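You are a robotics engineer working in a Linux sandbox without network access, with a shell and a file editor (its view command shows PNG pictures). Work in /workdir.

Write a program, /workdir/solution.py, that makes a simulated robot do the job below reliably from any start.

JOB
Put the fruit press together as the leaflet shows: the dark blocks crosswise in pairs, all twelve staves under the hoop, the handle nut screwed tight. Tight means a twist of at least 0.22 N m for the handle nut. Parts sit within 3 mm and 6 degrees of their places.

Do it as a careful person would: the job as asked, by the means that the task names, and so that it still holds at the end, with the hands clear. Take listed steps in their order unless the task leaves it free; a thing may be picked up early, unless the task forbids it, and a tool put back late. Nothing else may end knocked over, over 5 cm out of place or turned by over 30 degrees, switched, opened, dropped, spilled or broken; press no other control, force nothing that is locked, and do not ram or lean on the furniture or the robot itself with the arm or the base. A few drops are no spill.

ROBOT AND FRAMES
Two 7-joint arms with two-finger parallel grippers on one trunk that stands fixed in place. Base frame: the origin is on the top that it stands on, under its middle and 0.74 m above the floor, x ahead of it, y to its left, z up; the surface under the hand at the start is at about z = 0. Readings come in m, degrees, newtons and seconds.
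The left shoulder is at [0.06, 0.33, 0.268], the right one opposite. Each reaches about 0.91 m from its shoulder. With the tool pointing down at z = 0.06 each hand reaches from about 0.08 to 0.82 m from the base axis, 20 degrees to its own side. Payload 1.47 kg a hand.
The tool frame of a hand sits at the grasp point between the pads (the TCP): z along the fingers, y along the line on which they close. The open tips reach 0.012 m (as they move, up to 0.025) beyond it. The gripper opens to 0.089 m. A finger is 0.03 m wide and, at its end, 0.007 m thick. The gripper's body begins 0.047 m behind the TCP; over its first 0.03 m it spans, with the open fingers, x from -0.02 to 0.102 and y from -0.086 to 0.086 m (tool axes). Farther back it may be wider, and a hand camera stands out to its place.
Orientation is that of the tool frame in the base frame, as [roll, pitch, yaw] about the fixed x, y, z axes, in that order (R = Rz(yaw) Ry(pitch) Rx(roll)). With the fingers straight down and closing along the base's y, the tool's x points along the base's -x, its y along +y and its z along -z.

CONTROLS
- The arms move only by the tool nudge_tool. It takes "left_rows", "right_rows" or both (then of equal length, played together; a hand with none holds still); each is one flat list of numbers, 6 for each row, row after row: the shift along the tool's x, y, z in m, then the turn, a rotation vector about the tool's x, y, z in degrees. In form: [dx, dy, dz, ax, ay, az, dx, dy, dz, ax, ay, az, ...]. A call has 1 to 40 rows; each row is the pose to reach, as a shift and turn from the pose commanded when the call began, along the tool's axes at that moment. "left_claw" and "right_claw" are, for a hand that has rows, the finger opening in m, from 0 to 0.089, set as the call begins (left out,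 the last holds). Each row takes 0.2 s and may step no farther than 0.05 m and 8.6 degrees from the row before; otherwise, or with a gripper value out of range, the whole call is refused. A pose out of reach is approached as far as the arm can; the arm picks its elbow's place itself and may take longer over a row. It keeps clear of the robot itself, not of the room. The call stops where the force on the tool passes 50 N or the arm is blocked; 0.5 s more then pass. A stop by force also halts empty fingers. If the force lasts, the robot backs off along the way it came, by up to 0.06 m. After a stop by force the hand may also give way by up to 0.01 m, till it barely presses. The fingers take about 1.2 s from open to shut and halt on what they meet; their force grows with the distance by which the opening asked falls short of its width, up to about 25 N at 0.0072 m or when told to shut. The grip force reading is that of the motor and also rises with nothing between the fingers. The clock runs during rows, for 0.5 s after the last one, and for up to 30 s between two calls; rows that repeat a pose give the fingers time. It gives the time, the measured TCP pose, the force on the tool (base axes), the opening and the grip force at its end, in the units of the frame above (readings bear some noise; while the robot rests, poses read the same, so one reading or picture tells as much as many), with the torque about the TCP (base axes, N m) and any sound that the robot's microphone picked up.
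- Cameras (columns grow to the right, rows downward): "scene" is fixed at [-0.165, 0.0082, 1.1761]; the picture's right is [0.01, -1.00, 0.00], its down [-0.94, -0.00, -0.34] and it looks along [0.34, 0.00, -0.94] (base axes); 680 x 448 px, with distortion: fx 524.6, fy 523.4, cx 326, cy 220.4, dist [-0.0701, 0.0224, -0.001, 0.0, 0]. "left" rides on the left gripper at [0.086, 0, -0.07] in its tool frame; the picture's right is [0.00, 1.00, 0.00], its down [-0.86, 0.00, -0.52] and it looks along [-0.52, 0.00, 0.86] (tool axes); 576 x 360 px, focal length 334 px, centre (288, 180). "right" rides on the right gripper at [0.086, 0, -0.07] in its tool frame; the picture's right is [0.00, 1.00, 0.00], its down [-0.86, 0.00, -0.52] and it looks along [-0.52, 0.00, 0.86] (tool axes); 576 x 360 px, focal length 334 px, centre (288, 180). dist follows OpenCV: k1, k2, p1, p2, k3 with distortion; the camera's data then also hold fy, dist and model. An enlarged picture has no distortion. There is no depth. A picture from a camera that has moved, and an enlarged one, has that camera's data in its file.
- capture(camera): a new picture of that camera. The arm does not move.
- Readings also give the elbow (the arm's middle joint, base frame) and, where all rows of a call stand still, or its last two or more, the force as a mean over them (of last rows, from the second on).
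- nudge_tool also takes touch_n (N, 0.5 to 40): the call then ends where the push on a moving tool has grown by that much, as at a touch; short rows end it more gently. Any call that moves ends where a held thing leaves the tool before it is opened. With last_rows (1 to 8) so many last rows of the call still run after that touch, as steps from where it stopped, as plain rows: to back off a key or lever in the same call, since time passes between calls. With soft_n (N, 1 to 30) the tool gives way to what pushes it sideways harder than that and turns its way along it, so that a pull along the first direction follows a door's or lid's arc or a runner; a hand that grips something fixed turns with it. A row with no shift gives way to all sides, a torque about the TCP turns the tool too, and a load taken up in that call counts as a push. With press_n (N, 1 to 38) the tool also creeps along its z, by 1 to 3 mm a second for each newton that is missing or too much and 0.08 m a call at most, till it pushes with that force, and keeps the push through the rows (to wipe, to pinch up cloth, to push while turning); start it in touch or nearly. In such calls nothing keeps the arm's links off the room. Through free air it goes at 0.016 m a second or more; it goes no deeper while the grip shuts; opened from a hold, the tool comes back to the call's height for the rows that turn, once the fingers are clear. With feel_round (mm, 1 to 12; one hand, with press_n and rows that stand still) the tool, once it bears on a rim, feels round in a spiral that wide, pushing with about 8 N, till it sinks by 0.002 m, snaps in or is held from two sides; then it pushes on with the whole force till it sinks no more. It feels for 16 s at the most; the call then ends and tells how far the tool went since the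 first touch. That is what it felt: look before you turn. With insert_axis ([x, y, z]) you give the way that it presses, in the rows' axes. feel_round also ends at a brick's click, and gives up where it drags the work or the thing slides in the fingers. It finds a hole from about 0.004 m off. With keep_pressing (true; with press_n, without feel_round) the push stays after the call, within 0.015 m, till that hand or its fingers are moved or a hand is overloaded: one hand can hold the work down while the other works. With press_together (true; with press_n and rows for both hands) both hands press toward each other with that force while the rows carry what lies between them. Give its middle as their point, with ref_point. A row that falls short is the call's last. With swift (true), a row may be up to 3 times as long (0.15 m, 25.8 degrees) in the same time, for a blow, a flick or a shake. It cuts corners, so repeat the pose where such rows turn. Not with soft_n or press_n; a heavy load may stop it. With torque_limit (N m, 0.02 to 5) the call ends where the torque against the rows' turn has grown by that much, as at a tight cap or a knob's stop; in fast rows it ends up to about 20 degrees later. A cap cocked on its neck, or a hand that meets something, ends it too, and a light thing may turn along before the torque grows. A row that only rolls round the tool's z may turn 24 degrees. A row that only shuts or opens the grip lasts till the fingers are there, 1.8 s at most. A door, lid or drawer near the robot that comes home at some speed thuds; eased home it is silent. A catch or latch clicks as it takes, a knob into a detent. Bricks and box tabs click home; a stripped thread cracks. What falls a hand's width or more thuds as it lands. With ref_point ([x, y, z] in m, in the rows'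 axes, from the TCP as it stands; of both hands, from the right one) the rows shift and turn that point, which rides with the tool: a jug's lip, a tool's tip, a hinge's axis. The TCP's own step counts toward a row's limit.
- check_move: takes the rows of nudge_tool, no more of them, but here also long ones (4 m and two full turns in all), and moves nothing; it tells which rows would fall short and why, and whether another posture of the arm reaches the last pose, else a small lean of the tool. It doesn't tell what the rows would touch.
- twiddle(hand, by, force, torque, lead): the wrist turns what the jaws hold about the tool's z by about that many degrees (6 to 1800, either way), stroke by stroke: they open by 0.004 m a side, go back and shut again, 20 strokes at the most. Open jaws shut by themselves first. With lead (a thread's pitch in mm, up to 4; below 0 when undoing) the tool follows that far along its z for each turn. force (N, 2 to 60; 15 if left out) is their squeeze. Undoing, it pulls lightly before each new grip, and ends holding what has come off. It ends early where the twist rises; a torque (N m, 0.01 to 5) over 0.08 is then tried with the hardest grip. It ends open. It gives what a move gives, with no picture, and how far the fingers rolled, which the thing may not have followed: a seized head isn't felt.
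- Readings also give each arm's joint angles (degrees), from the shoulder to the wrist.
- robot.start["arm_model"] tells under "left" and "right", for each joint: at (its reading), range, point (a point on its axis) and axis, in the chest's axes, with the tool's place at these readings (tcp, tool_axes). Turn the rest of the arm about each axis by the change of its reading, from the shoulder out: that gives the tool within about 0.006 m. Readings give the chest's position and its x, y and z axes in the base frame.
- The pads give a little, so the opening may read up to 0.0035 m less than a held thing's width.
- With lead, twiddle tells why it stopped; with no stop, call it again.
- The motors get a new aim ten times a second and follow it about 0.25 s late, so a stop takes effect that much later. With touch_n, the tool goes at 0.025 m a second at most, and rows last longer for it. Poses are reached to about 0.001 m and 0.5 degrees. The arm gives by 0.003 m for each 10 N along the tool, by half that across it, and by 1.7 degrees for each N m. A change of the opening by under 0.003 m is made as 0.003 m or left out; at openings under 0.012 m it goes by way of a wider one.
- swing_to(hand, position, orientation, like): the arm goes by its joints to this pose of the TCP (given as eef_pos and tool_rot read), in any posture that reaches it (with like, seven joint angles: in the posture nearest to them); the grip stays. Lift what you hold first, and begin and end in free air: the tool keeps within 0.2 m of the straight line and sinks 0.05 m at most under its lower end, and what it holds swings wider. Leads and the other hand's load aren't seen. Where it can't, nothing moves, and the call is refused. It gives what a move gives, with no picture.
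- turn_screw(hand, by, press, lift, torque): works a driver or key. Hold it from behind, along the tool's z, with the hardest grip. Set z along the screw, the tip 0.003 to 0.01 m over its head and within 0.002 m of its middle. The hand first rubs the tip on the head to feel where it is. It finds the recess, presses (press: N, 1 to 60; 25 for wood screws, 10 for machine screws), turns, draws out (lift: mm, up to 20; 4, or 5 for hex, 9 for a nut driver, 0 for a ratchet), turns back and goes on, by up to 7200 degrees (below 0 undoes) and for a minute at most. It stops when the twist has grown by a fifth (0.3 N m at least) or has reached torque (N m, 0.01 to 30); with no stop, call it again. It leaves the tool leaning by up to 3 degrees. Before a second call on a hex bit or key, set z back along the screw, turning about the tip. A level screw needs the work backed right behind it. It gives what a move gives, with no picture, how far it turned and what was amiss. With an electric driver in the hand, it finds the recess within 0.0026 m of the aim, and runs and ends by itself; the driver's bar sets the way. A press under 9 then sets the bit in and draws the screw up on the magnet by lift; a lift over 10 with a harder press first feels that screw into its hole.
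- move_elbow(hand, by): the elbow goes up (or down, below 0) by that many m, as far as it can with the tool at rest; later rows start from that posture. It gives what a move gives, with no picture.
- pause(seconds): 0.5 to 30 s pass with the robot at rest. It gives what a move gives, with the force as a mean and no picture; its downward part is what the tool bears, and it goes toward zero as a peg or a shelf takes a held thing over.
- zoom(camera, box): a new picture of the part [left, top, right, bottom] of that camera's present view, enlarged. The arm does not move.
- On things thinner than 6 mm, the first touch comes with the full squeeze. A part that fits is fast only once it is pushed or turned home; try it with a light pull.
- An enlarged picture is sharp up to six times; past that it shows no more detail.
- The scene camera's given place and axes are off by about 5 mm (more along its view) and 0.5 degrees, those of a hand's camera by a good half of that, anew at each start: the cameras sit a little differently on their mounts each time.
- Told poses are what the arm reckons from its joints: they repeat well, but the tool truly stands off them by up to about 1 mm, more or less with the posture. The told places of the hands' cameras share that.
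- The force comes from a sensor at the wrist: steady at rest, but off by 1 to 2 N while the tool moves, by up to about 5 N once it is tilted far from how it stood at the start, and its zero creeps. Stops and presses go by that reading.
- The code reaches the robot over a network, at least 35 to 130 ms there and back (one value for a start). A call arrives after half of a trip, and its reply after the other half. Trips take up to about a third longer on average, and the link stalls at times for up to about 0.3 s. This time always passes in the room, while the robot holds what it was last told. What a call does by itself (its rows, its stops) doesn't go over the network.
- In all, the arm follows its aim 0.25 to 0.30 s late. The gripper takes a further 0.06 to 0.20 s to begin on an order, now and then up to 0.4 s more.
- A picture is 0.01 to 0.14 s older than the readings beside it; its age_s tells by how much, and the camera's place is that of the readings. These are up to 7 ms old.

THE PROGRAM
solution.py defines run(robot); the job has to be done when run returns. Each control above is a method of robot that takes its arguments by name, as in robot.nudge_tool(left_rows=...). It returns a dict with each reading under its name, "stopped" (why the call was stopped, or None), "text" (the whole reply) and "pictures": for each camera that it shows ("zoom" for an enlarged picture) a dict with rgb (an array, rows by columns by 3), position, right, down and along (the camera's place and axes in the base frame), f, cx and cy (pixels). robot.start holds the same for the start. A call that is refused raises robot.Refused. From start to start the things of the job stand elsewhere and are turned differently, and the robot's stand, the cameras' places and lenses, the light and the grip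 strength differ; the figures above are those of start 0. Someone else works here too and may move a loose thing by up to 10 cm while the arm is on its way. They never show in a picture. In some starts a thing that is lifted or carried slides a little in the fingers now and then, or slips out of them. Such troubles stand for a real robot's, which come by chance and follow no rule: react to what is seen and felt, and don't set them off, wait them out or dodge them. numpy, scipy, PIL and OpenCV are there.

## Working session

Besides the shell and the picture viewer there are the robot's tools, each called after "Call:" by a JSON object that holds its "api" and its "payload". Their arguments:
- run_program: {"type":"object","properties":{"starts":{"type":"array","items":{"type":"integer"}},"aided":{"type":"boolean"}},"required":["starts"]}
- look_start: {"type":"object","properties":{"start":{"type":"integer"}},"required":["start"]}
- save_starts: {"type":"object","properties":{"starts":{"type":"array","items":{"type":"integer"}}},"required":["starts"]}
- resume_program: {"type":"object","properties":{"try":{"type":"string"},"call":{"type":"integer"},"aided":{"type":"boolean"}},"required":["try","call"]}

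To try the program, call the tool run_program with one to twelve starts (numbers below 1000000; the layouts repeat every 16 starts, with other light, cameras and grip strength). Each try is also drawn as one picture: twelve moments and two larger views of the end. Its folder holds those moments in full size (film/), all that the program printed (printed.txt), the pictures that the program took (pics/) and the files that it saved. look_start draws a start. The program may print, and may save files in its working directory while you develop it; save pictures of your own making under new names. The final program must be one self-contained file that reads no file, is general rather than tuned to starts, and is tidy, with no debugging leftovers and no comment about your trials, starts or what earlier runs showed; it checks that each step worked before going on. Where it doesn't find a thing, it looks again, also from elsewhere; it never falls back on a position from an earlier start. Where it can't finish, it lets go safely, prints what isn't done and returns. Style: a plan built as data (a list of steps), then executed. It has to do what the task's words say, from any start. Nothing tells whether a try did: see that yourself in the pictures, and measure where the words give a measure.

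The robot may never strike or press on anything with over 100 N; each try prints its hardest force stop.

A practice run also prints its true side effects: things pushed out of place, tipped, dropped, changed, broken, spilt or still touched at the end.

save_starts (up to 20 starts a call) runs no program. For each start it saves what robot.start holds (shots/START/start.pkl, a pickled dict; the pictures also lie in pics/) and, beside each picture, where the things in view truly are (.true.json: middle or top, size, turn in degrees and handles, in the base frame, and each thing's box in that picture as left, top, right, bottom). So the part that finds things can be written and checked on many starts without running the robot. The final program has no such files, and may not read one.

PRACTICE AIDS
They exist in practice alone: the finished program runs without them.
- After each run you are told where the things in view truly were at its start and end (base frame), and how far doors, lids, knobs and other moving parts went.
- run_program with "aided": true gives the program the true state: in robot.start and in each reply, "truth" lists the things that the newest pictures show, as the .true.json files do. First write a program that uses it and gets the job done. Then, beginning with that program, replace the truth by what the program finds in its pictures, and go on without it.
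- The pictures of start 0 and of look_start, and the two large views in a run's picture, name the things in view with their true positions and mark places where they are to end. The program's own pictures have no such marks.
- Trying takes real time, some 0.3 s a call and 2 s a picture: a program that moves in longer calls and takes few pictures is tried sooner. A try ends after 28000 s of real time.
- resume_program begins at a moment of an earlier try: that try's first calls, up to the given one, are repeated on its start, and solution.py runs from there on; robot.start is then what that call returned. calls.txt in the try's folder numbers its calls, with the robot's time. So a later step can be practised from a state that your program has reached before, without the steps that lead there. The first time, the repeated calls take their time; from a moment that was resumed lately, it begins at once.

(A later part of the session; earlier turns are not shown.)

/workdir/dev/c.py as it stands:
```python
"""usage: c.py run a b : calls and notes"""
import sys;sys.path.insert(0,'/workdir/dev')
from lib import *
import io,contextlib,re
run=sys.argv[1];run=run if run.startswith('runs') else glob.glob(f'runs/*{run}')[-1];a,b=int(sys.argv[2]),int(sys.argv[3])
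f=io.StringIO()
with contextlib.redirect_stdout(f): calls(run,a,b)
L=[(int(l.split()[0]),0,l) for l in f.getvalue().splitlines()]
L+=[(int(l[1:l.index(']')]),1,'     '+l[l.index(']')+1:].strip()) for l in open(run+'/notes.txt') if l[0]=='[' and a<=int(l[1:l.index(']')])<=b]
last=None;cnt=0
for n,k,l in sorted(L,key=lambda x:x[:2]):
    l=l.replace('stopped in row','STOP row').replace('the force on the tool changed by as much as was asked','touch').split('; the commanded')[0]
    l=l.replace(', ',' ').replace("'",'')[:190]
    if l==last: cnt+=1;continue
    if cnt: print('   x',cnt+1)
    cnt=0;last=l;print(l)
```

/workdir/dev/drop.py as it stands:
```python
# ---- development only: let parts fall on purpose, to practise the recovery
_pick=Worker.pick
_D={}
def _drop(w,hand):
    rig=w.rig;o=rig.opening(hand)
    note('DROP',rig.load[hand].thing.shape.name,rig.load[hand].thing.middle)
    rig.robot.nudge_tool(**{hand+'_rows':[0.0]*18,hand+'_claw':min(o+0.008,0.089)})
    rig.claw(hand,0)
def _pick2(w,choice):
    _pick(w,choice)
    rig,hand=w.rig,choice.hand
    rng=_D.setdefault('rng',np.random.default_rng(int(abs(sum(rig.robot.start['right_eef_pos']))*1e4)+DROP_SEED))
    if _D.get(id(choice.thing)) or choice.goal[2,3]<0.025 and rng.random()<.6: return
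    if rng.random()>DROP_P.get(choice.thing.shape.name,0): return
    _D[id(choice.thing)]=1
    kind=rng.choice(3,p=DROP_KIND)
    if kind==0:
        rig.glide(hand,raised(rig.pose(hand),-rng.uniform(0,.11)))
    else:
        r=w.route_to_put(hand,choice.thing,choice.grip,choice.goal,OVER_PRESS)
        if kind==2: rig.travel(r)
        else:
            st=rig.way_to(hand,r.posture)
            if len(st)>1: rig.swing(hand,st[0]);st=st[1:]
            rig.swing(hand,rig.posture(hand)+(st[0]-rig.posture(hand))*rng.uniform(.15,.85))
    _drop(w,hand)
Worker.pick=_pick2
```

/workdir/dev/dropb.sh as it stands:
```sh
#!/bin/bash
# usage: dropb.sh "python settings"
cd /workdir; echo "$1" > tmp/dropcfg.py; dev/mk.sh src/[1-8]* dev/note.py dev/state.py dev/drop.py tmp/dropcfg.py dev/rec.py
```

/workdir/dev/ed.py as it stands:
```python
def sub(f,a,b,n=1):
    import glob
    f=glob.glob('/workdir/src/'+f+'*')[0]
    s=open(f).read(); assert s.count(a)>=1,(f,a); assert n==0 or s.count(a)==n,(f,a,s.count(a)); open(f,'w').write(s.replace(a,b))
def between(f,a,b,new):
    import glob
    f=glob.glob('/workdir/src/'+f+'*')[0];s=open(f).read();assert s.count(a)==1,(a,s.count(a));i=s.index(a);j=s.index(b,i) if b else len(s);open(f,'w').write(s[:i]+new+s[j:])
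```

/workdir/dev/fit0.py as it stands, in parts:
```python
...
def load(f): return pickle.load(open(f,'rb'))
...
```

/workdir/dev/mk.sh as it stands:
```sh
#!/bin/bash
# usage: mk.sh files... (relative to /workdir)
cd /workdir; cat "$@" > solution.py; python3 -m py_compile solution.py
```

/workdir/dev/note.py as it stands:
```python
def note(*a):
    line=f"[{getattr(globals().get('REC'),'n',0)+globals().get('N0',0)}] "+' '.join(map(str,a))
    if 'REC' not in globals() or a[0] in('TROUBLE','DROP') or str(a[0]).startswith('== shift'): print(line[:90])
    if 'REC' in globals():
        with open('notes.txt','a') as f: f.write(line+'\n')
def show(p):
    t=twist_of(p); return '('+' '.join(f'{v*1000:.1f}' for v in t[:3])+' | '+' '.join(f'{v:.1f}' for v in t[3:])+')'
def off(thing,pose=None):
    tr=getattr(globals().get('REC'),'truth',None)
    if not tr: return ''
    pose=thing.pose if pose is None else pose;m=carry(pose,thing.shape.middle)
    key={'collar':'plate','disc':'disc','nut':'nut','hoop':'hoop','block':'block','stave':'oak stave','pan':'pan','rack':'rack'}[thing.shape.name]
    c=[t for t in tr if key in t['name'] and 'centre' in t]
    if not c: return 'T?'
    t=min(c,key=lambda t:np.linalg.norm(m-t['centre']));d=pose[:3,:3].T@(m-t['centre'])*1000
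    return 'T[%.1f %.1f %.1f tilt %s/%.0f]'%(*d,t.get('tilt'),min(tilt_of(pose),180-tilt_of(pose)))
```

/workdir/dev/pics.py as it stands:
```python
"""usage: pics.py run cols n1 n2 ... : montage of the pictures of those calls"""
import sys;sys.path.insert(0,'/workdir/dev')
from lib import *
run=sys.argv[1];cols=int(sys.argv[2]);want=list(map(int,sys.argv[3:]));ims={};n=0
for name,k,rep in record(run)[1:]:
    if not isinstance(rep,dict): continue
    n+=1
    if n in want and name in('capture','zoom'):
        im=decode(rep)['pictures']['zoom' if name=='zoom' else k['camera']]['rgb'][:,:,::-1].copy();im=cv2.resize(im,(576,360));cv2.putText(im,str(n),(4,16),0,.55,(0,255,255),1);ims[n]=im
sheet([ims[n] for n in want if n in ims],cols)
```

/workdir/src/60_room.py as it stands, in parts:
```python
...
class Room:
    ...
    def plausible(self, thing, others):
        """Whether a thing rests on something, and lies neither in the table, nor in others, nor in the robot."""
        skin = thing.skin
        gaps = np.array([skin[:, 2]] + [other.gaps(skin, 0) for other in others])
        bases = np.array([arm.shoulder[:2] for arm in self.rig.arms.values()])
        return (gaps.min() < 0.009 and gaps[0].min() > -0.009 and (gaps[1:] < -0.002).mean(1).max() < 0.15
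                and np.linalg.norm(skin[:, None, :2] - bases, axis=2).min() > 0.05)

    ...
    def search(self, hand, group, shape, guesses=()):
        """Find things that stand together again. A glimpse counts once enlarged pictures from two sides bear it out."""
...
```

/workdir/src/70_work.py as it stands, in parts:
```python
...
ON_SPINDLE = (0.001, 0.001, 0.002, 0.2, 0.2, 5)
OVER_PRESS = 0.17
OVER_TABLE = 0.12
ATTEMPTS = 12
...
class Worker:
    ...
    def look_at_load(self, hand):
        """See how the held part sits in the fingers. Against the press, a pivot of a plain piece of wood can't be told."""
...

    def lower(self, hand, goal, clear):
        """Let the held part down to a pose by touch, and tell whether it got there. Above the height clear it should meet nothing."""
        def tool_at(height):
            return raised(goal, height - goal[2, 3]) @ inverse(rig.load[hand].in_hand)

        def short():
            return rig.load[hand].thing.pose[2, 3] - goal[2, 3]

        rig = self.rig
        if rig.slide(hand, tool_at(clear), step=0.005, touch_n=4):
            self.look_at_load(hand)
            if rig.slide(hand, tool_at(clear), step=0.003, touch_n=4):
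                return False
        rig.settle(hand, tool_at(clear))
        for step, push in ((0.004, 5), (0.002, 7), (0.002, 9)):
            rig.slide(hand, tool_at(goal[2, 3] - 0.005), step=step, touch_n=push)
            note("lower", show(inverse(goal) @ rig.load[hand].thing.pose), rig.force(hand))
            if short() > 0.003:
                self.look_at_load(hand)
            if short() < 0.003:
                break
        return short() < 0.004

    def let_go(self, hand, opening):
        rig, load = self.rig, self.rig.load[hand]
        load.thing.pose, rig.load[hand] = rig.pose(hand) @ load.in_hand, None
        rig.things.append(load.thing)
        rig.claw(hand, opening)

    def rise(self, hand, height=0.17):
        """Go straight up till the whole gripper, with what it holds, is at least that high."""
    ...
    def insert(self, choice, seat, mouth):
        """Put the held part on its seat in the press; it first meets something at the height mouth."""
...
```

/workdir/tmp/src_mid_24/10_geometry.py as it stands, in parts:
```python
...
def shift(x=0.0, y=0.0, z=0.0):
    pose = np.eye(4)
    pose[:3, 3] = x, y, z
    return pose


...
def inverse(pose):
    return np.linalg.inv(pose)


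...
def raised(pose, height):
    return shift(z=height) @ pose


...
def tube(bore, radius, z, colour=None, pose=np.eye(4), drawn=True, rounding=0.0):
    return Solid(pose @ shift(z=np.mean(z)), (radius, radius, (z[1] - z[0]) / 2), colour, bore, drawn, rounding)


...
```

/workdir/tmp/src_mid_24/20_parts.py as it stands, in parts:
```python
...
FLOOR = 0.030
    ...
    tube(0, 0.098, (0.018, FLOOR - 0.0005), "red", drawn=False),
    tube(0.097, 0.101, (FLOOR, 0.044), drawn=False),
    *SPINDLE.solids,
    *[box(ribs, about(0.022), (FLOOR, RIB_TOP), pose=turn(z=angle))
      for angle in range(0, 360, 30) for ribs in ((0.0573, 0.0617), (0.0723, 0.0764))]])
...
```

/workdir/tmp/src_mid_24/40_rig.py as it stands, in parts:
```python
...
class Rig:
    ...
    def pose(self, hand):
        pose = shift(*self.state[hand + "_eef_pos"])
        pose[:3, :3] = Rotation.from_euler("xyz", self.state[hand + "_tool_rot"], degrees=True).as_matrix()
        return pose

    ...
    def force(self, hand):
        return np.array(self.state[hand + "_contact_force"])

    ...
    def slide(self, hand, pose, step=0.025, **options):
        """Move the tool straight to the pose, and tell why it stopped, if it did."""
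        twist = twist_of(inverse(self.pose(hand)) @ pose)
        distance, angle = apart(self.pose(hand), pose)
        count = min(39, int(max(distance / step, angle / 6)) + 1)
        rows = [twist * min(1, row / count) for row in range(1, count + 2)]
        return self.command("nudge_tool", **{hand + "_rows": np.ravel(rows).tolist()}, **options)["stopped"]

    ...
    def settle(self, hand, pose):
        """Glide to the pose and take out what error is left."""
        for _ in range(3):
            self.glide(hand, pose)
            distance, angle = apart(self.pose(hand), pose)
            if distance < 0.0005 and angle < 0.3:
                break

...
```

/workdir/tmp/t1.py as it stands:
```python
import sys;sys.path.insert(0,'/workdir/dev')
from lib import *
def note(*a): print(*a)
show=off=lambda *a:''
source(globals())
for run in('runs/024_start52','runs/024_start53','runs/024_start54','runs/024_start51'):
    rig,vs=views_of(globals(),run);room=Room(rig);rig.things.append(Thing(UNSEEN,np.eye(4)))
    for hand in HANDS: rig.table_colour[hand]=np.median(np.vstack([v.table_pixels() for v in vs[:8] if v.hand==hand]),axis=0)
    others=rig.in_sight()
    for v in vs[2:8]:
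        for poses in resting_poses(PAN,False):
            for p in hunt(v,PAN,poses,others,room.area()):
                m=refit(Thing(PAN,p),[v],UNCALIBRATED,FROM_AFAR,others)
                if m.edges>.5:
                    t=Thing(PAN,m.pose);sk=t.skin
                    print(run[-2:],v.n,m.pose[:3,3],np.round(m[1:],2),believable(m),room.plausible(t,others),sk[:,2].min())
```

View /workdir/runs/024_start51/film.png

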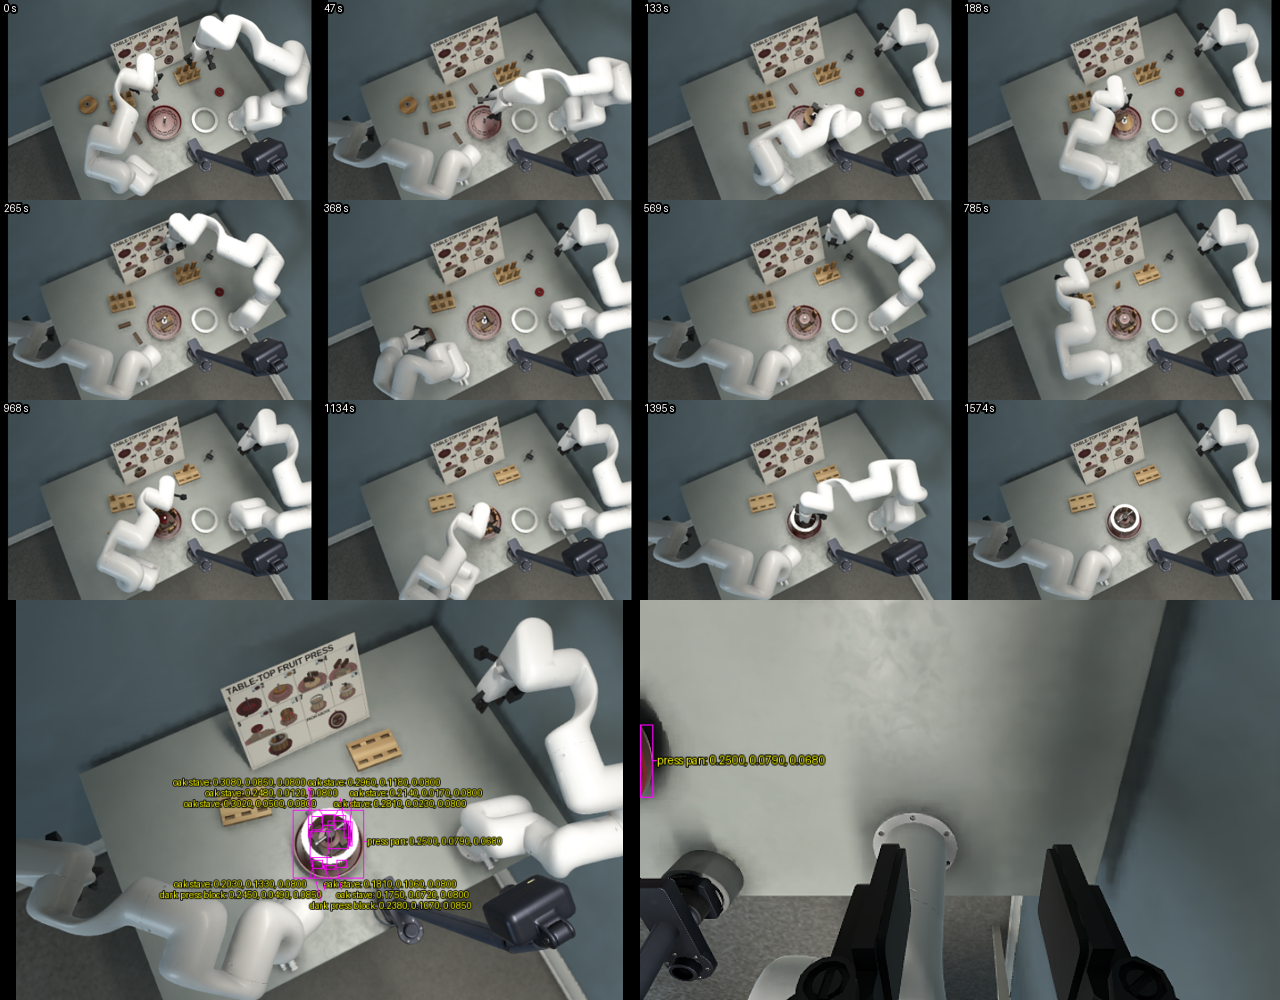

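```bash
cd /workdir && export OMP_NUM_THREADS=1 OPENBLAS_NUM_THREADS=1 && cat > tmp/e3.py <<'EOF'
import sys; sys.path.insert(0,'dev')
from ed import *
sub('20','''    tube(0.097, 0.101, (FLOOR, 0.044), drawn=False),
''','''    tube(0.097, 0.101, (FLOOR, 0.044), drawn=False),
    tube(0, 0.06, (0, 0.018), drawn=False),
''')
sub('60','''        skin = thing.skin
        gaps = np.array''','''        skin, doubt = thing.skin, 0.006 + 0.06 * thing.shape.radius
        gaps = np.array''')
sub('60','gaps.min() < 0.009 and gaps[0].min() > -0.009','gaps.min() < doubt and gaps[0].min() > -doubt')
EOF
python3 tmp/e3.py; python3 tmp/t1.py; python3 dev/c.py 024_start51 72 74;  grep -n "seek\|rummage\|shift\|TROUBLE\|DROP" runs/024_start51/notes.txt | cut -c1-330
```

```text
52 2 [0.3054 0.1778 0.0026] [0.89 0.97 0.65] True True 0.0024944172450688897
52 4 [ 0.3135  0.1773 -0.0081] [0.82 0.99 1.  ] True True -0.00848701768453139
52 6 [ 0.3091  0.1715 -0.0016] [0.6  0.93 0.65] False True -0.0018221808638790057
52 10 [0.3134 0.1797 0.0036] [0.89 0.97 0.9 ] True True 0.003370451527308262
52 12 [0.3121 0.1804 0.003 ] [0.92 0.89 1.  ] True True 0.0028525245366598237
53 4 [ 0.3602 -0.0191  0.0005] [0.84 0.96 1.  ] True True 0.00035434702002407417
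53 6 [ 0.3609 -0.0195  0.0015] [0.85 0.97 0.77] True True 0.0012475128800573955
53 12 [ 0.3612 -0.0187  0.0001] [0.82 0.97 1.  ] True True -0.00011213972737300745
54 4 [ 0.205  -0.0618  0.0077] [0.84 0.98 0.77] True True 0.0074354925524926915
54 6 [ 0.2057 -0.0662  0.0078] [0.91 0.97 1.  ] True True 0.007666025470201276
54 10 [ 0.2031 -0.0702 -0.007 ] [0.78 0.98 0.83] True True -0.007111206837008745
54 12 [ 0.2047 -0.0697 -0.0074] [0.83 0.99 0.68] True True -0.007576155507957503
51 2 [ 0.2441  0.0755 -0.0094] [0.87 1.   0.34] False True -0.009668959085094601
51 4 [0.2434 0.0831 0.0004] [0.87 0.98 0.75] True True 4.371435826260354e-05
51 6 [ 0.2437  0.0828 -0.0002] [0.74 0.97 0.86] True True -0.0004898680889223689
51 10 [ 0.2391  0.0795 -0.0097] [0.9  0.91 1.  ] True True -0.009995998433967838
51 12 [ 0.2408  0.0788 -0.0085] [0.91 0.85 0.86] True True -0.008695905767001426
72 swing l  [0.2737 0.0822 0.1945] [-179.9 -12.0 -174.1] F [-0.2 0.2 0.1] w 0.0739 173.0 
     DROP block [0.2692 0.0817 0.1834]
73 nudge l {left_claw: 0.0819} [0.2736 0.0822 0.1944] [-179.9 -12.0 -174.1] F [0.1 0.3 0.3] w 0.0818 174.6 
74 nudge l {left_claw: 0.0} [0.2737 0.0822 0.1943] [-179.9 -12.0 -174.1] F [0.1 0.3 0.4] w 0.0 176.8 
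     TROUBLE the block slipped out of the fingers
22:[72] DROP block [0.2692 0.0817 0.1834]
23:[74] TROUBLE the block slipped out of the fingers
24:[81] seek block (268.2 79.9 46.0 | 0.0 -0.0 9.8) [('(268.7 80.0 46.0 | 0.0 0.0 9.8)', array([0.93, 0.95, 0.7 ]), 'T[-0.3 0.0 -0.0 tilt 0/0]'), ('(268.6 80.1 46.0 | 0.5 0.3 10.1)', array([0.94, 0.95, 0.71]), 'T[-0.4 0.1 -0.0 tilt 0/1]')] 1
55:[160] DROP block [0.3073 0.1562 0.1841]
56:[162] TROUBLE the block slipped out of the fingers
57:[175] seek block (200.5 224.7 11.0 | -16.1 89.0 16.1) [('(201.4 224.6 10.9 | -15.9 88.9 15.9)', array([0.98, 1.  , 1.  ]), 'T[0.0 -0.7 -0.7 tilt 90/90]'), ('(201.4 224.6 10.6 | -15.5 88.0 16.1)', array([0.97, 1.  , 1.  ]), 'T[0.1 -0.7 -0.7 tilt 90/89]')] 1
58:[175] == shift block left 3.08 15 17 (19.0 0.0 26.3 | -0.0 -125.0 -0.0) (311.0 381.8 0.0 | 0.0 0.0 90.0)
102:[294] DROP stave [ 0.4849 -0.1986  0.1538]
103:[296] TROUBLE the stave slipped out of the fingers
104:[304] seek stave (485.0 -197.7 6.7 | -0.5 -0.1 -4.3) [('(485.0 -197.3 6.5 | -0.4 -0.1 -4.1)', array([0.9 , 1.  , 0.73]), 'T[-0.0 -1.0 0.5 tilt 0/0]'), ('(484.9 -196.9 5.3 | -0.1 -0.0 -4.1)', array([0.97, 1.  , 0.73]), 'T[-0.0 -0.8 -0.7 tilt 0/0]')] 1
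125:[352] TROUBLE the stave does not go down to its seat
128:[371] seek stave (462.3 9.4 -0.0 | 0.0 0.0 0.4) [('(462.5 9.3 0.0 | 0.0 0.1 0.4)', array([1., 1., 1.]), 'T[-0.4 -0.7 0.0 tilt 0/0]'), ('(462.4 9.4 0.1 | 0.1 0.2 0.6)', array([1., 1., 1.]), 'T[-0.4 -0.7 0.1 tilt 0/0]')] 1
150:[426] DROP stave [0.4297 0.2038 0.1081]
151:[428] TROUBLE the stave slipped out of the fingers
152:[438] seek stave (429.8 205.6 6.3 | 0.6 0.1 -14.3) [('(429.5 205.3 6.0 | 0.5 0.1 -12.9)', array([0.98, 1.  , 0.83]), 'T[-0.6 0.7 -0.0 tilt 0/1]'), ('(429.4 204.9 5.6 | 0.2 0.2 -13.0)', array([0.98, 1.  , 0.83]), 'T[-0.7 0.6 -0.4 tilt 0/0]')] 1
165:[472] DROP stave [0.4089 0.1231 0.2051]
166:[474] TROUBLE the stave slipped out of the fingers
167:[484] seek stave (374.4 100.1 -0.0 | -0.0 -0.0 86.0) [('(373.4 101.6 0.0 | -0.0 -0.0 85.3)', array([0.34, 0.44, 0.88]), 'T[46.7 1.4 45.0 tilt 90/0]'), ('(373.4 101.9 0.7 | 1.0 -1.1 84.1)', array([0.32, 0.44, 0.88]), 'T[46.8 2.4 44.6 tilt 90/1]')] 0
168:[492] seek stave (365.4 4.9 5.0 | -65.0 71.9 65.0) [('(365.9 5.0 4.4 | -64.9 72.0 64.9)', array([0.94, 1.  , 0.97]), 'T[0.5 -0.1 -0.3 tilt 90/90]'), ('(365.9 5.0 4.3 | -65.1 71.6 64.5)', array([0.93, 1.  , 0.97]), 'T[0.7 -0.1 -0.2 tilt 90/90]')] 1
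169:[492] == shift stave left 1.08 1 4 (-23.9 0.0 85.6 | 0.0 144.0 0.0) (311.0 382.7 0.0 | 0.0 0.0 180.0)
204:[587] DROP stave [0.5026 0.2903 0.1179]
205:[589] TROUBLE the stave slipped out of the fingers
206:[597] seek stave (503.4 290.9 7.1 | -0.1 -0.1 -12.8) [('(503.3 291.7 6.7 | -0.0 0.1 -11.0)', array([0.98, 0.96, 0.83]), 'T[0.4 -0.2 0.7 tilt 0/0]'), ('(502.9 292.2 5.8 | 0.2 0.3 -11.4)', array([0.99, 0.97, 0.83]), 'T[0.1 0.0 -0.2 tilt 0/0]')] 1
237:[673] DROP hoop [ 0.1523 -0.1488  0.121 ]
238:[675] TROUBLE the hoop slipped out of the fingers
239:[685] seek hoop (161.0 -153.0 -0.1 | -0.0 -0.0 2.0) [('(160.8 -153.3 -1.1 | -0.1 -0.0 6.1)', array([0.8 , 1.  , 0.84]), 'T?'), ('(160.6 -153.4 -1.8 | -0.1 0.2 1.6)', array([0.82, 1.  , 0.85]), 'T?')] 1
249:[710] == shift nut right 1.35 2 3 (-22.8 0.0 22.5 | 160.4 -0.0 81.7) (501.0 -401.8 3.3 | 11.0 11.0 -89.5)
```

```bash
cd /workdir && python3 dev/c.py 024_start51 334 392 | cut -c1-170
```

```text
334 capture r
     examine stave (0.1 0.4 0.4 | -0.1 -0.0 -0.1) [0.89 0.98 0.86]
335 nudge r {right_claw: 0.0} [0.4299 -0.1946 0.1066] [179.8 0.4 -94.1] F [0.0 0.1 -0.2] w 0.0099 618.4 
336 nudge r  [0.4295 -0.1944 0.1316] [179.8 0.5 -94.1] F [-0.1 0.3 -0.5] w 0.0099 620.0 
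337 nudge r  [0.4298 -0.1938 0.2371] [179.8 0.1 -94.1] F [0.0 0.2 -0.7] w 0.0099 621.9 
338 swing r  [0.1765 0.0698 0.2682] [-179.9 0.0 -83.9] F [-0.2 0.3 -0.4] w 0.0099 624.3 
339 capture r
     in hand (-0.1 0.3 -0.0 | 0.0 0.1 0.2) [0.98 0.89 0.54] T[0.4 -2.2 1.5 tilt 0/0]
     pan (-0.3 0.2 0.1 | 0.0 0.0 -0.1) [0.84 0.98 0.52]
340 nudge r  [0.1737 0.071 0.2662] [-179.9 0.0 -83.8] F [-0.1 0.4 -0.5] w 0.0099 626.6 
341 nudge r  [0.1746 0.0705 0.2661] [-179.9 0.0 -84.4] F [0.0 0.4 -0.7] w 0.0099 627.6 
342 nudge r  [0.1745 0.0703 0.266] [-179.6 0.4 -83.8] F [-0.1 0.3 -0.5] w 0.0099 628.6 
343 nudge r {touch_n: 4} [0.1744 0.071 0.1486] [-179.9 0.0 -84.3] F [-0.1 0.7 -0.1] w 0.0099 634.5 
344 nudge r  [0.1745 0.0705 0.1482] [-179.7 0.3 -83.8] F [-0.1 0.2 -0.3] w 0.0099 635.5 
345 nudge r  [0.1746 0.0707 0.1483] [-179.9 -0.1 -84.3] F [-0.1 0.4 -0.6] w 0.0099 636.5 
346 nudge r  [0.1746 0.0705 0.1491] [-179.7 0.3 -83.9] F [-0.3 0.5 -0.4] w 0.0099 637.5 
347 nudge r {touch_n: 5} [0.1751 0.0697 0.1406] [-179.7 0.0 -83.9] F [-0.4 0.4 -0.5] w 0.0099 639.0 STOP row 4 (right hand): touch
     lower (0.5 -1.1 11.8 | -0.1 -0.1 0.1) [-0.4  0.4 -0.5]
348 capture r
     in hand (-0.3 -0.3 -0.1 | -0.2 -0.1 0.1) [0.99 0.89 0.54] T[-0.2 -2.3 1.9 tilt 1/0]
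349 nudge r {touch_n: 7} [0.1754 0.07 0.1409] [-179.8 0.0 -83.9] F [-0.3 0.1 -0.4] w 0.0099 640.6 STOP row 3 (right hand): touch
     lower (0.4 -1.1 12.0 | -0.4 -0.1 0.2) [-0.3  0.1 -0.4]
350 capture r
     in hand (0.2 0.2 -0.1 | 0.2 -0.1 0.2) [0.99 0.91 0.54] T[0.2 -2.0 1.1 tilt 1/0]
351 nudge r {touch_n: 9} [0.1752 0.0705 0.1407] [-179.9 0.1 -83.9] F [-0.3 0.2 -0.6] w 0.0099 642.3 STOP row 4 (right hand): touch
     lower (0.3 -0.2 11.7 | -0.1 -0.1 0.4) [-0.3  0.2 -0.6]
352 capture r
     in hand (0.1 -0.4 -0.3 | -0.2 0.0 0.0) [1.   0.89 0.54] T[-0.0 -2.6 0.6 tilt 1/0]
     TROUBLE the stave does not go down to its seat
353 nudge r  [0.1756 0.0699 0.2686] [-179.9 0.1 -84.0] F [-0.3 0.2 -0.4] w 0.0099 644.7 
354 swing r  [0.1761 0.0694 0.3283] [-179.9 0.1 -84.0] F [-0.3 0.4 -0.4] w 0.0099 645.9 
355 swing r  [0.462 0.0093 0.2797] [180.0 0.2 -89.9] F [-0.1 0.3 -0.7] w 0.0099 648.2 
356 swing r  [0.4629 0.0093 0.2194] [180.0 0.2 -90.0] F [-0.1 0.2 -0.6] w 0.0099 650.1 
357 capture r
     in hand (0.1 0.0 -0.0 | -0.1 0.0 0.0) [1.   0.91 0.54] T[0.0 -1.5 1.3 tilt 1/0]
358 nudge r {touch_n: 4} [0.4631 0.0079 0.1111] [-179.9 0.5 -90.5] F [-0.1 0.2 -0.5] w 0.0099 655.9 
359 nudge r  [0.463 0.0079 0.1109] [-179.9 0.5 -89.9] F [0.1 0.4 -0.5] w 0.0099 656.9 
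360 nudge r  [0.4625 0.0092 0.1106] [-179.9 0.5 -90.4] F [-0.1 0.0 -0.5] w 0.0099 657.9 
361 nudge r  [0.4633 0.0087 0.1116] [-179.9 0.5 -90.5] F [-0.2 0.2 -0.7] w 0.0099 658.9 
362 nudge r {touch_n: 5} [0.4625 0.0081 0.1002] [-179.9 0.5 -90.0] F [0.1 0.2 0.3] w 0.0099 660.6 STOP row 6 (right hand): touch
     lower (-0.2 -0.5 1.1 | -0.1 -0.1 0.3) [0.1 0.2 0.3]
363 nudge r {right_claw: 0.02} [0.4624 0.0081 0.1001] [-179.9 0.5 -90.0] F [0.0 0.4 -0.3] w 0.0201 661.9 
364 nudge r  [0.4624 0.0078 0.1398] [-179.9 0.5 -90.0] F [-0.1 0.3 -0.6] w 0.0201 663.7 
365 nudge r  [0.4629 0.0079 0.193] [-179.9 0.5 -90.0] F [0.1 0.1 -0.5] w 0.0201 665.1 
366 swing r  [0.4633 -0.0878 0.2814] [-179.9 -2.8 -89.9] F [-0.3 0.2 -0.6] w 0.0201 666.5 
367 capture r
368 swing r  [0.462 -0.0495 0.2406] [-180.0 -3.2 -89.9] F [-0.1 0.0 -0.4] w 0.0201 668.2 
369 zoom r
370 swing r  [0.5177 -0.0105 0.2406] [179.9 -2.8 -19.9] F [-0.2 0.0 -0.5] w 0.0201 670.6 
371 zoom r
     seek stave (462.3 9.4 -0.0 | 0.0 0.0 0.4) [((462.5 9.3 0.0 | 0.0 0.1 0.4) array([1. 1. 1.]) T[-0.4 -0.7 0.0 tilt 0/0]) ((462.4 9.4 0.1 | 0.1 0.2 0.6) array([1. 1. 1.
     == stave right 0.45 0
372 nudge r {right_claw: 0.03} [0.5174 -0.0105 0.2408] [179.9 -2.9 -20.0] F [-0.2 0.0 -0.4] w 0.03 676.2 
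373 swing r  [0.4898 -0.15 0.1973] [179.9 0.5 -94.3] F [-0.3 0.1 -0.3] w 0.03 678.3 
374 capture r
     examine stave (-0.6 -0.1 -0.1 | -0.0 0.1 0.2) [0.96 0.99 0.78]
375 nudge r  [0.4895 -0.149 0.1523] [179.6 0.3 -94.2] F [-0.2 0.2 -0.5] w 0.03 679.6 
376 nudge r {touch_n: 8} [0.4899 -0.1488 0.1061] [179.9 0.0 -93.7] F [-0.3 0.1 -0.6] w 0.03 682.5 
377 capture r
     examine stave (0.6 0.3 -0.3 | -0.0 -0.0 -0.2) [0.95 1.   0.8 ]
378 nudge r {right_claw: 0.0} [0.4898 -0.149 0.1063] [-180.0 0.0 -93.7] F [-0.3 0.1 -0.3] w 0.0099 684.2 
379 nudge r  [0.4899 -0.1486 0.1321] [179.5 0.2 -94.2] F [-0.2 0.3 -0.6] w 0.0099 685.8 
380 nudge r  [0.489 -0.1492 0.2368] [179.9 0.4 -94.2] F [-0.2 0.1 -0.6] w 0.0099 687.6 
381 swing r  [0.4894 -0.1492 0.2969] [179.9 0.4 -94.2] F [0.0 0.1 -0.7] w 0.0099 688.8 
382 swing r  [0.1753 0.0701 0.3293] [-179.9 0.2 -84.0] F [-0.1 0.2 -0.6] w 0.0099 691.1 
383 swing r  [0.1754 0.0708 0.2693] [-179.9 0.2 -84.0] F [-0.3 0.4 -0.3] w 0.0099 692.9 
384 capture r
     in hand (-0.4 0.3 0.0 | 0.1 0.1 0.1) [0.99 0.89 0.54] T[0.1 -1.8 1.7 tilt 0/1]
     pan (-0.1 0.0 -0.1 | -0.0 0.0 -0.0) [0.84 0.99 0.52]
385 nudge r  [0.1738 0.0704 0.2656] [-179.7 -0.5 -83.5] F [-0.1 0.2 -0.6] w 0.0099 694.4 
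386 nudge r  [0.1744 0.0714 0.2655] [-179.8 -0.5 -83.5] F [0.0 0.2 -0.6] w 0.0099 695.4 
387 nudge r  [0.1753 0.0709 0.2655] [-179.7 -0.5 -84.0] F [-0.1 0.4 -0.5] w 0.0099 696.4 
388 nudge r {touch_n: 4} [0.1743 0.0706 0.1485] [-179.8 -0.5 -83.5] F [-0.2 0.1 -0.5] w 0.0099 702.0 
389 nudge r  [0.1749 0.0718 0.1486] [-179.5 0.0 -83.5] F [-0.1 0.2 -0.4] w 0.0099 703.1 
390 nudge r  [0.1743 0.0709 0.1486] [-179.8 -0.5 -83.5] F [-0.1 0.3 -0.4] w 0.0099 704.1 
391 nudge r {touch_n: 5} [0.1745 0.0701 0.1303] [-179.7 -0.5 -83.5] F [0.0 -0.1 0.6] w 0.0099 706.1 STOP row 7 (right hand): touch
     lower (-0.2 -0.9 1.7 | -0.1 0.0 0.1) [ 0.  -0.1  0.6]
392 nudge r {right_claw: 0.02} [0.1745 0.0701 0.1303] [-179.7 -0.5 -83.5] F [-0.1 0.3 -0.1] w 0.0201 707.4 
```

```bash
cd /workdir && python3 - <<'EOF'
import glob,re,collections,numpy as np
tot=collections.Counter();T=collections.defaultdict(list)
for f in sorted(glob.glob('runs/02[1-4]*/notes.txt')):
    cur=None;seq=[]
    for l in open(f):
        m=re.match(r'\[(\d+)\] (== shift|==) (\w+) (\w+)',l)
        if m: cur=m.group(3)+('S' if 'shift' in m.group(2) else '');hand=m.group(4);seq=[];tot[cur]+=1
        if ' lower ' in l:
            v=l[l.index('(')+1:l.index('|')].split();seq.append(v)
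            if len(seq)>1 or float(v[2])>3: print(f[5:17],l.strip()[:70],cur,hand)
        m=re.search(r'placed \((\S+) (\S+) (\S+) ',l)
        if m: T[cur].append(list(map(float,m.groups())))
print(tot)
for k,v in T.items(): print(k,len(v),np.abs(v).max(0),np.std(v,0).round(2))
EOF
python3 dev/pics.py runs/024_start51 2 339 348
```

```text
022_start41/ [352] lower (-1.0 -0.0 10.5 | -0.1 0.4 0.0) [-0.4  0.9  0.2] stave left
022_start41/ [354] lower (-0.6 0.0 0.4 | 0.1 0.0 -0.4) [-0.3  0.5  0.8] stave left
022_start44/ [55] lower (-0.5 0.9 71.6 | 0.1 0.2 0.4) [-0.3 -0.4 -2.1] disc left
022_start44/ [57] lower (-0.4 -0.2 2.4 | 0.1 0.1 -0.2) [ 0.2 -0.4 -0.3] disc left
022_start44/ [258] lower (1.2 0.2 9.0 | 0.4 -0.2 -0.0) [-0.3 -0.4  0.1] stave right
022_start44/ [260] lower (-0.0 0.4 -1.9 | -0.1 0.1 -0.1) [-1.1 -1.5  5.1] stave right
023_start45/ [309] lower (0.5 -0.1 11.0 | 0.0 -0.2 0.2) [ 0.4  0.3 -0.4] stave right
023_start45/ [311] lower (0.6 -0.0 -0.0 | 0.1 0.2 -0.4) [0.2 0.2 0.3] stave right
023_start46/ [342] lower (-0.5 0.1 12.0 | 0.0 0.5 0.1) [-0.3 -0.3 -0.4] stave left
023_start46/ [344] lower (0.3 -0.5 1.3 | -0.2 -0.3 -0.0) [-0.4 -0.3  0.1] stave left
023_start47/ [250] lower (-0.1 -0.2 11.6 | 0.1 -0.2 0.1) [ 0.3 -0.8 -0.1] stave left
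023_start47/ [252] lower (-0.1 -0.3 1.1 | -0.1 -0.0 -0.0) [ 0.4 -1.   0.8] stave left
023_start47/ [421] lower (0.0 -1.6 11.6 | -0.2 -0.2 -0.4) [-0.4 -0.4 -0.2] stave right
023_start48/ [510] lower (0.1 -0.7 12.3 | -0.0 0.0 -0.1) [-0.3  0.5  0.4] stave right
023_start48/ [512] lower (-0.5 -1.1 1.6 | -0.6 0.1 -0.1) [1.1 1.4 0.4] stave right
023_start50/ [236] lower (0.1 0.3 10.2 | -0.1 -0.1 0.2) [-0.2  0.3 -1. ] stave left
023_start50/ [238] lower (0.1 0.0 0.2 | -0.1 0.0 -0.3) [-0.4  0.2  0. ] stave left
023_start50/ [260] lower (0.0 -0.3 10.6 | -0.2 0.1 -0.1) [-0.3  0.2 -0.6] stave left
023_start50/ [262] lower (-0.2 -0.8 11.0 | -0.2 -0.0 -0.1) [-0.4  0.4 -0.1] stave left
023_start50/ [264] lower (0.4 -0.2 0.4 | 0.1 -0.1 -0.0) [-0.5  0.3  0.5] stave left
024_start51/ [347] lower (0.5 -1.1 11.8 | -0.1 -0.1 0.1) [-0.4  0.4 -0.5] stave right
024_start51/ [349] lower (0.4 -1.1 12.0 | -0.4 -0.1 0.2) [-0.3  0.1 -0.4] stave right
024_start51/ [351] lower (0.3 -0.2 11.7 | -0.1 -0.1 0.4) [-0.3  0.2 -0.6] stave right
024_start51/ [362] lower (-0.2 -0.5 1.1 | -0.1 -0.1 0.3) [0.1 0.2 0.3] stave right
Counter({'stave': 101, 'block': 40, 'nut': 15, 'disc': 12, 'nutS': 10, 'collar': 9, 'hoop': 9, 'blockS': 2, 'staveS': 1})
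disc 15 [1.  1.  2.2] [0.31 0.43 0.76]
block 36 [1.1 1.6 1. ] [0.46 0.51 0.35]
collar 8 [0.9 1.  1.7] [0.54 0.48 0.65]
stave 96 [1.3 1.5 1. ] [0.46 0.58 0.28]
hoop 11 [2.4 1.4 1.2] [1.34 0.69 0.37]
nut 5 [1.  1.6 0.9] [0.35 0.49 0.27]
```

View /workdir/tmp/a.png

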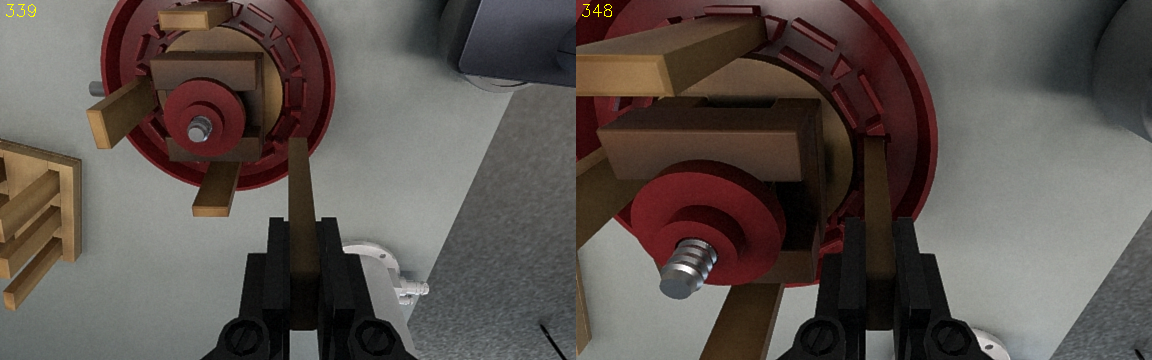

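```bash
cd /workdir && cat > tmp/e4.py <<'EOF'
import sys; sys.path.insert(0,'dev')
from ed import *
between('70','    def lower(self, hand, goal, clear):','    def let_go','''    def lower(self, hand, goal, clear):
        """Let the held part down to a pose by touch, and tell whether it got there.

        Above the height clear it should meet nothing. Where it catches below that, it is lifted and tried a little aside.
        """
        def tool_at(height, aside=(0, 0)):
            return raised(goal @ shift(*aside), height - goal[2, 3]) @ inverse(rig.load[hand].in_hand)

        def short():
            return rig.load[hand].thing.pose[2, 3] - goal[2, 3]

        rig = self.rig
        if rig.slide(hand, tool_at(clear), step=0.005, touch_n=4):
            self.look_at_load(hand)
            if rig.slide(hand, tool_at(clear), step=0.003, touch_n=4):
                return False
        for aside in TRIES_ASIDE:
            rig.settle(hand, tool_at(clear, aside))
            for step, push in ((0.004, 5), (0.002, 7), (0.002, 9))[:2 if any(aside) else 3]:
                rig.slide(hand, tool_at(goal[2, 3] - 0.005, aside), step=step, touch_n=push)
                note("lower", show(inverse(goal) @ rig.load[hand].thing.pose), rig.force(hand), aside)
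                if short() > 0.003:
                    self.look_at_load(hand)
                if short() < 0.003:
                    return True
            if short() < 0.004:
                return True
        return False

''')
sub('70','''OVER_PRESS = 0.17
''','''TRIES_ASIDE = ((0, 0), (0, 0.0013), (0, -0.0013), (0.0011, 0), (-0.0011, 0))
OVER_PRESS = 0.17
''')
EOF
python3 tmp/e4.py; dev/dropb.sh "DROP_SEED=0;DROP_P=dict(stave=.3,block=.3,collar=.6,nut=.6,hoop=.3,disc=.4);DROP_KIND=(.45,.4,.15)"
```

```text
(no output)
```

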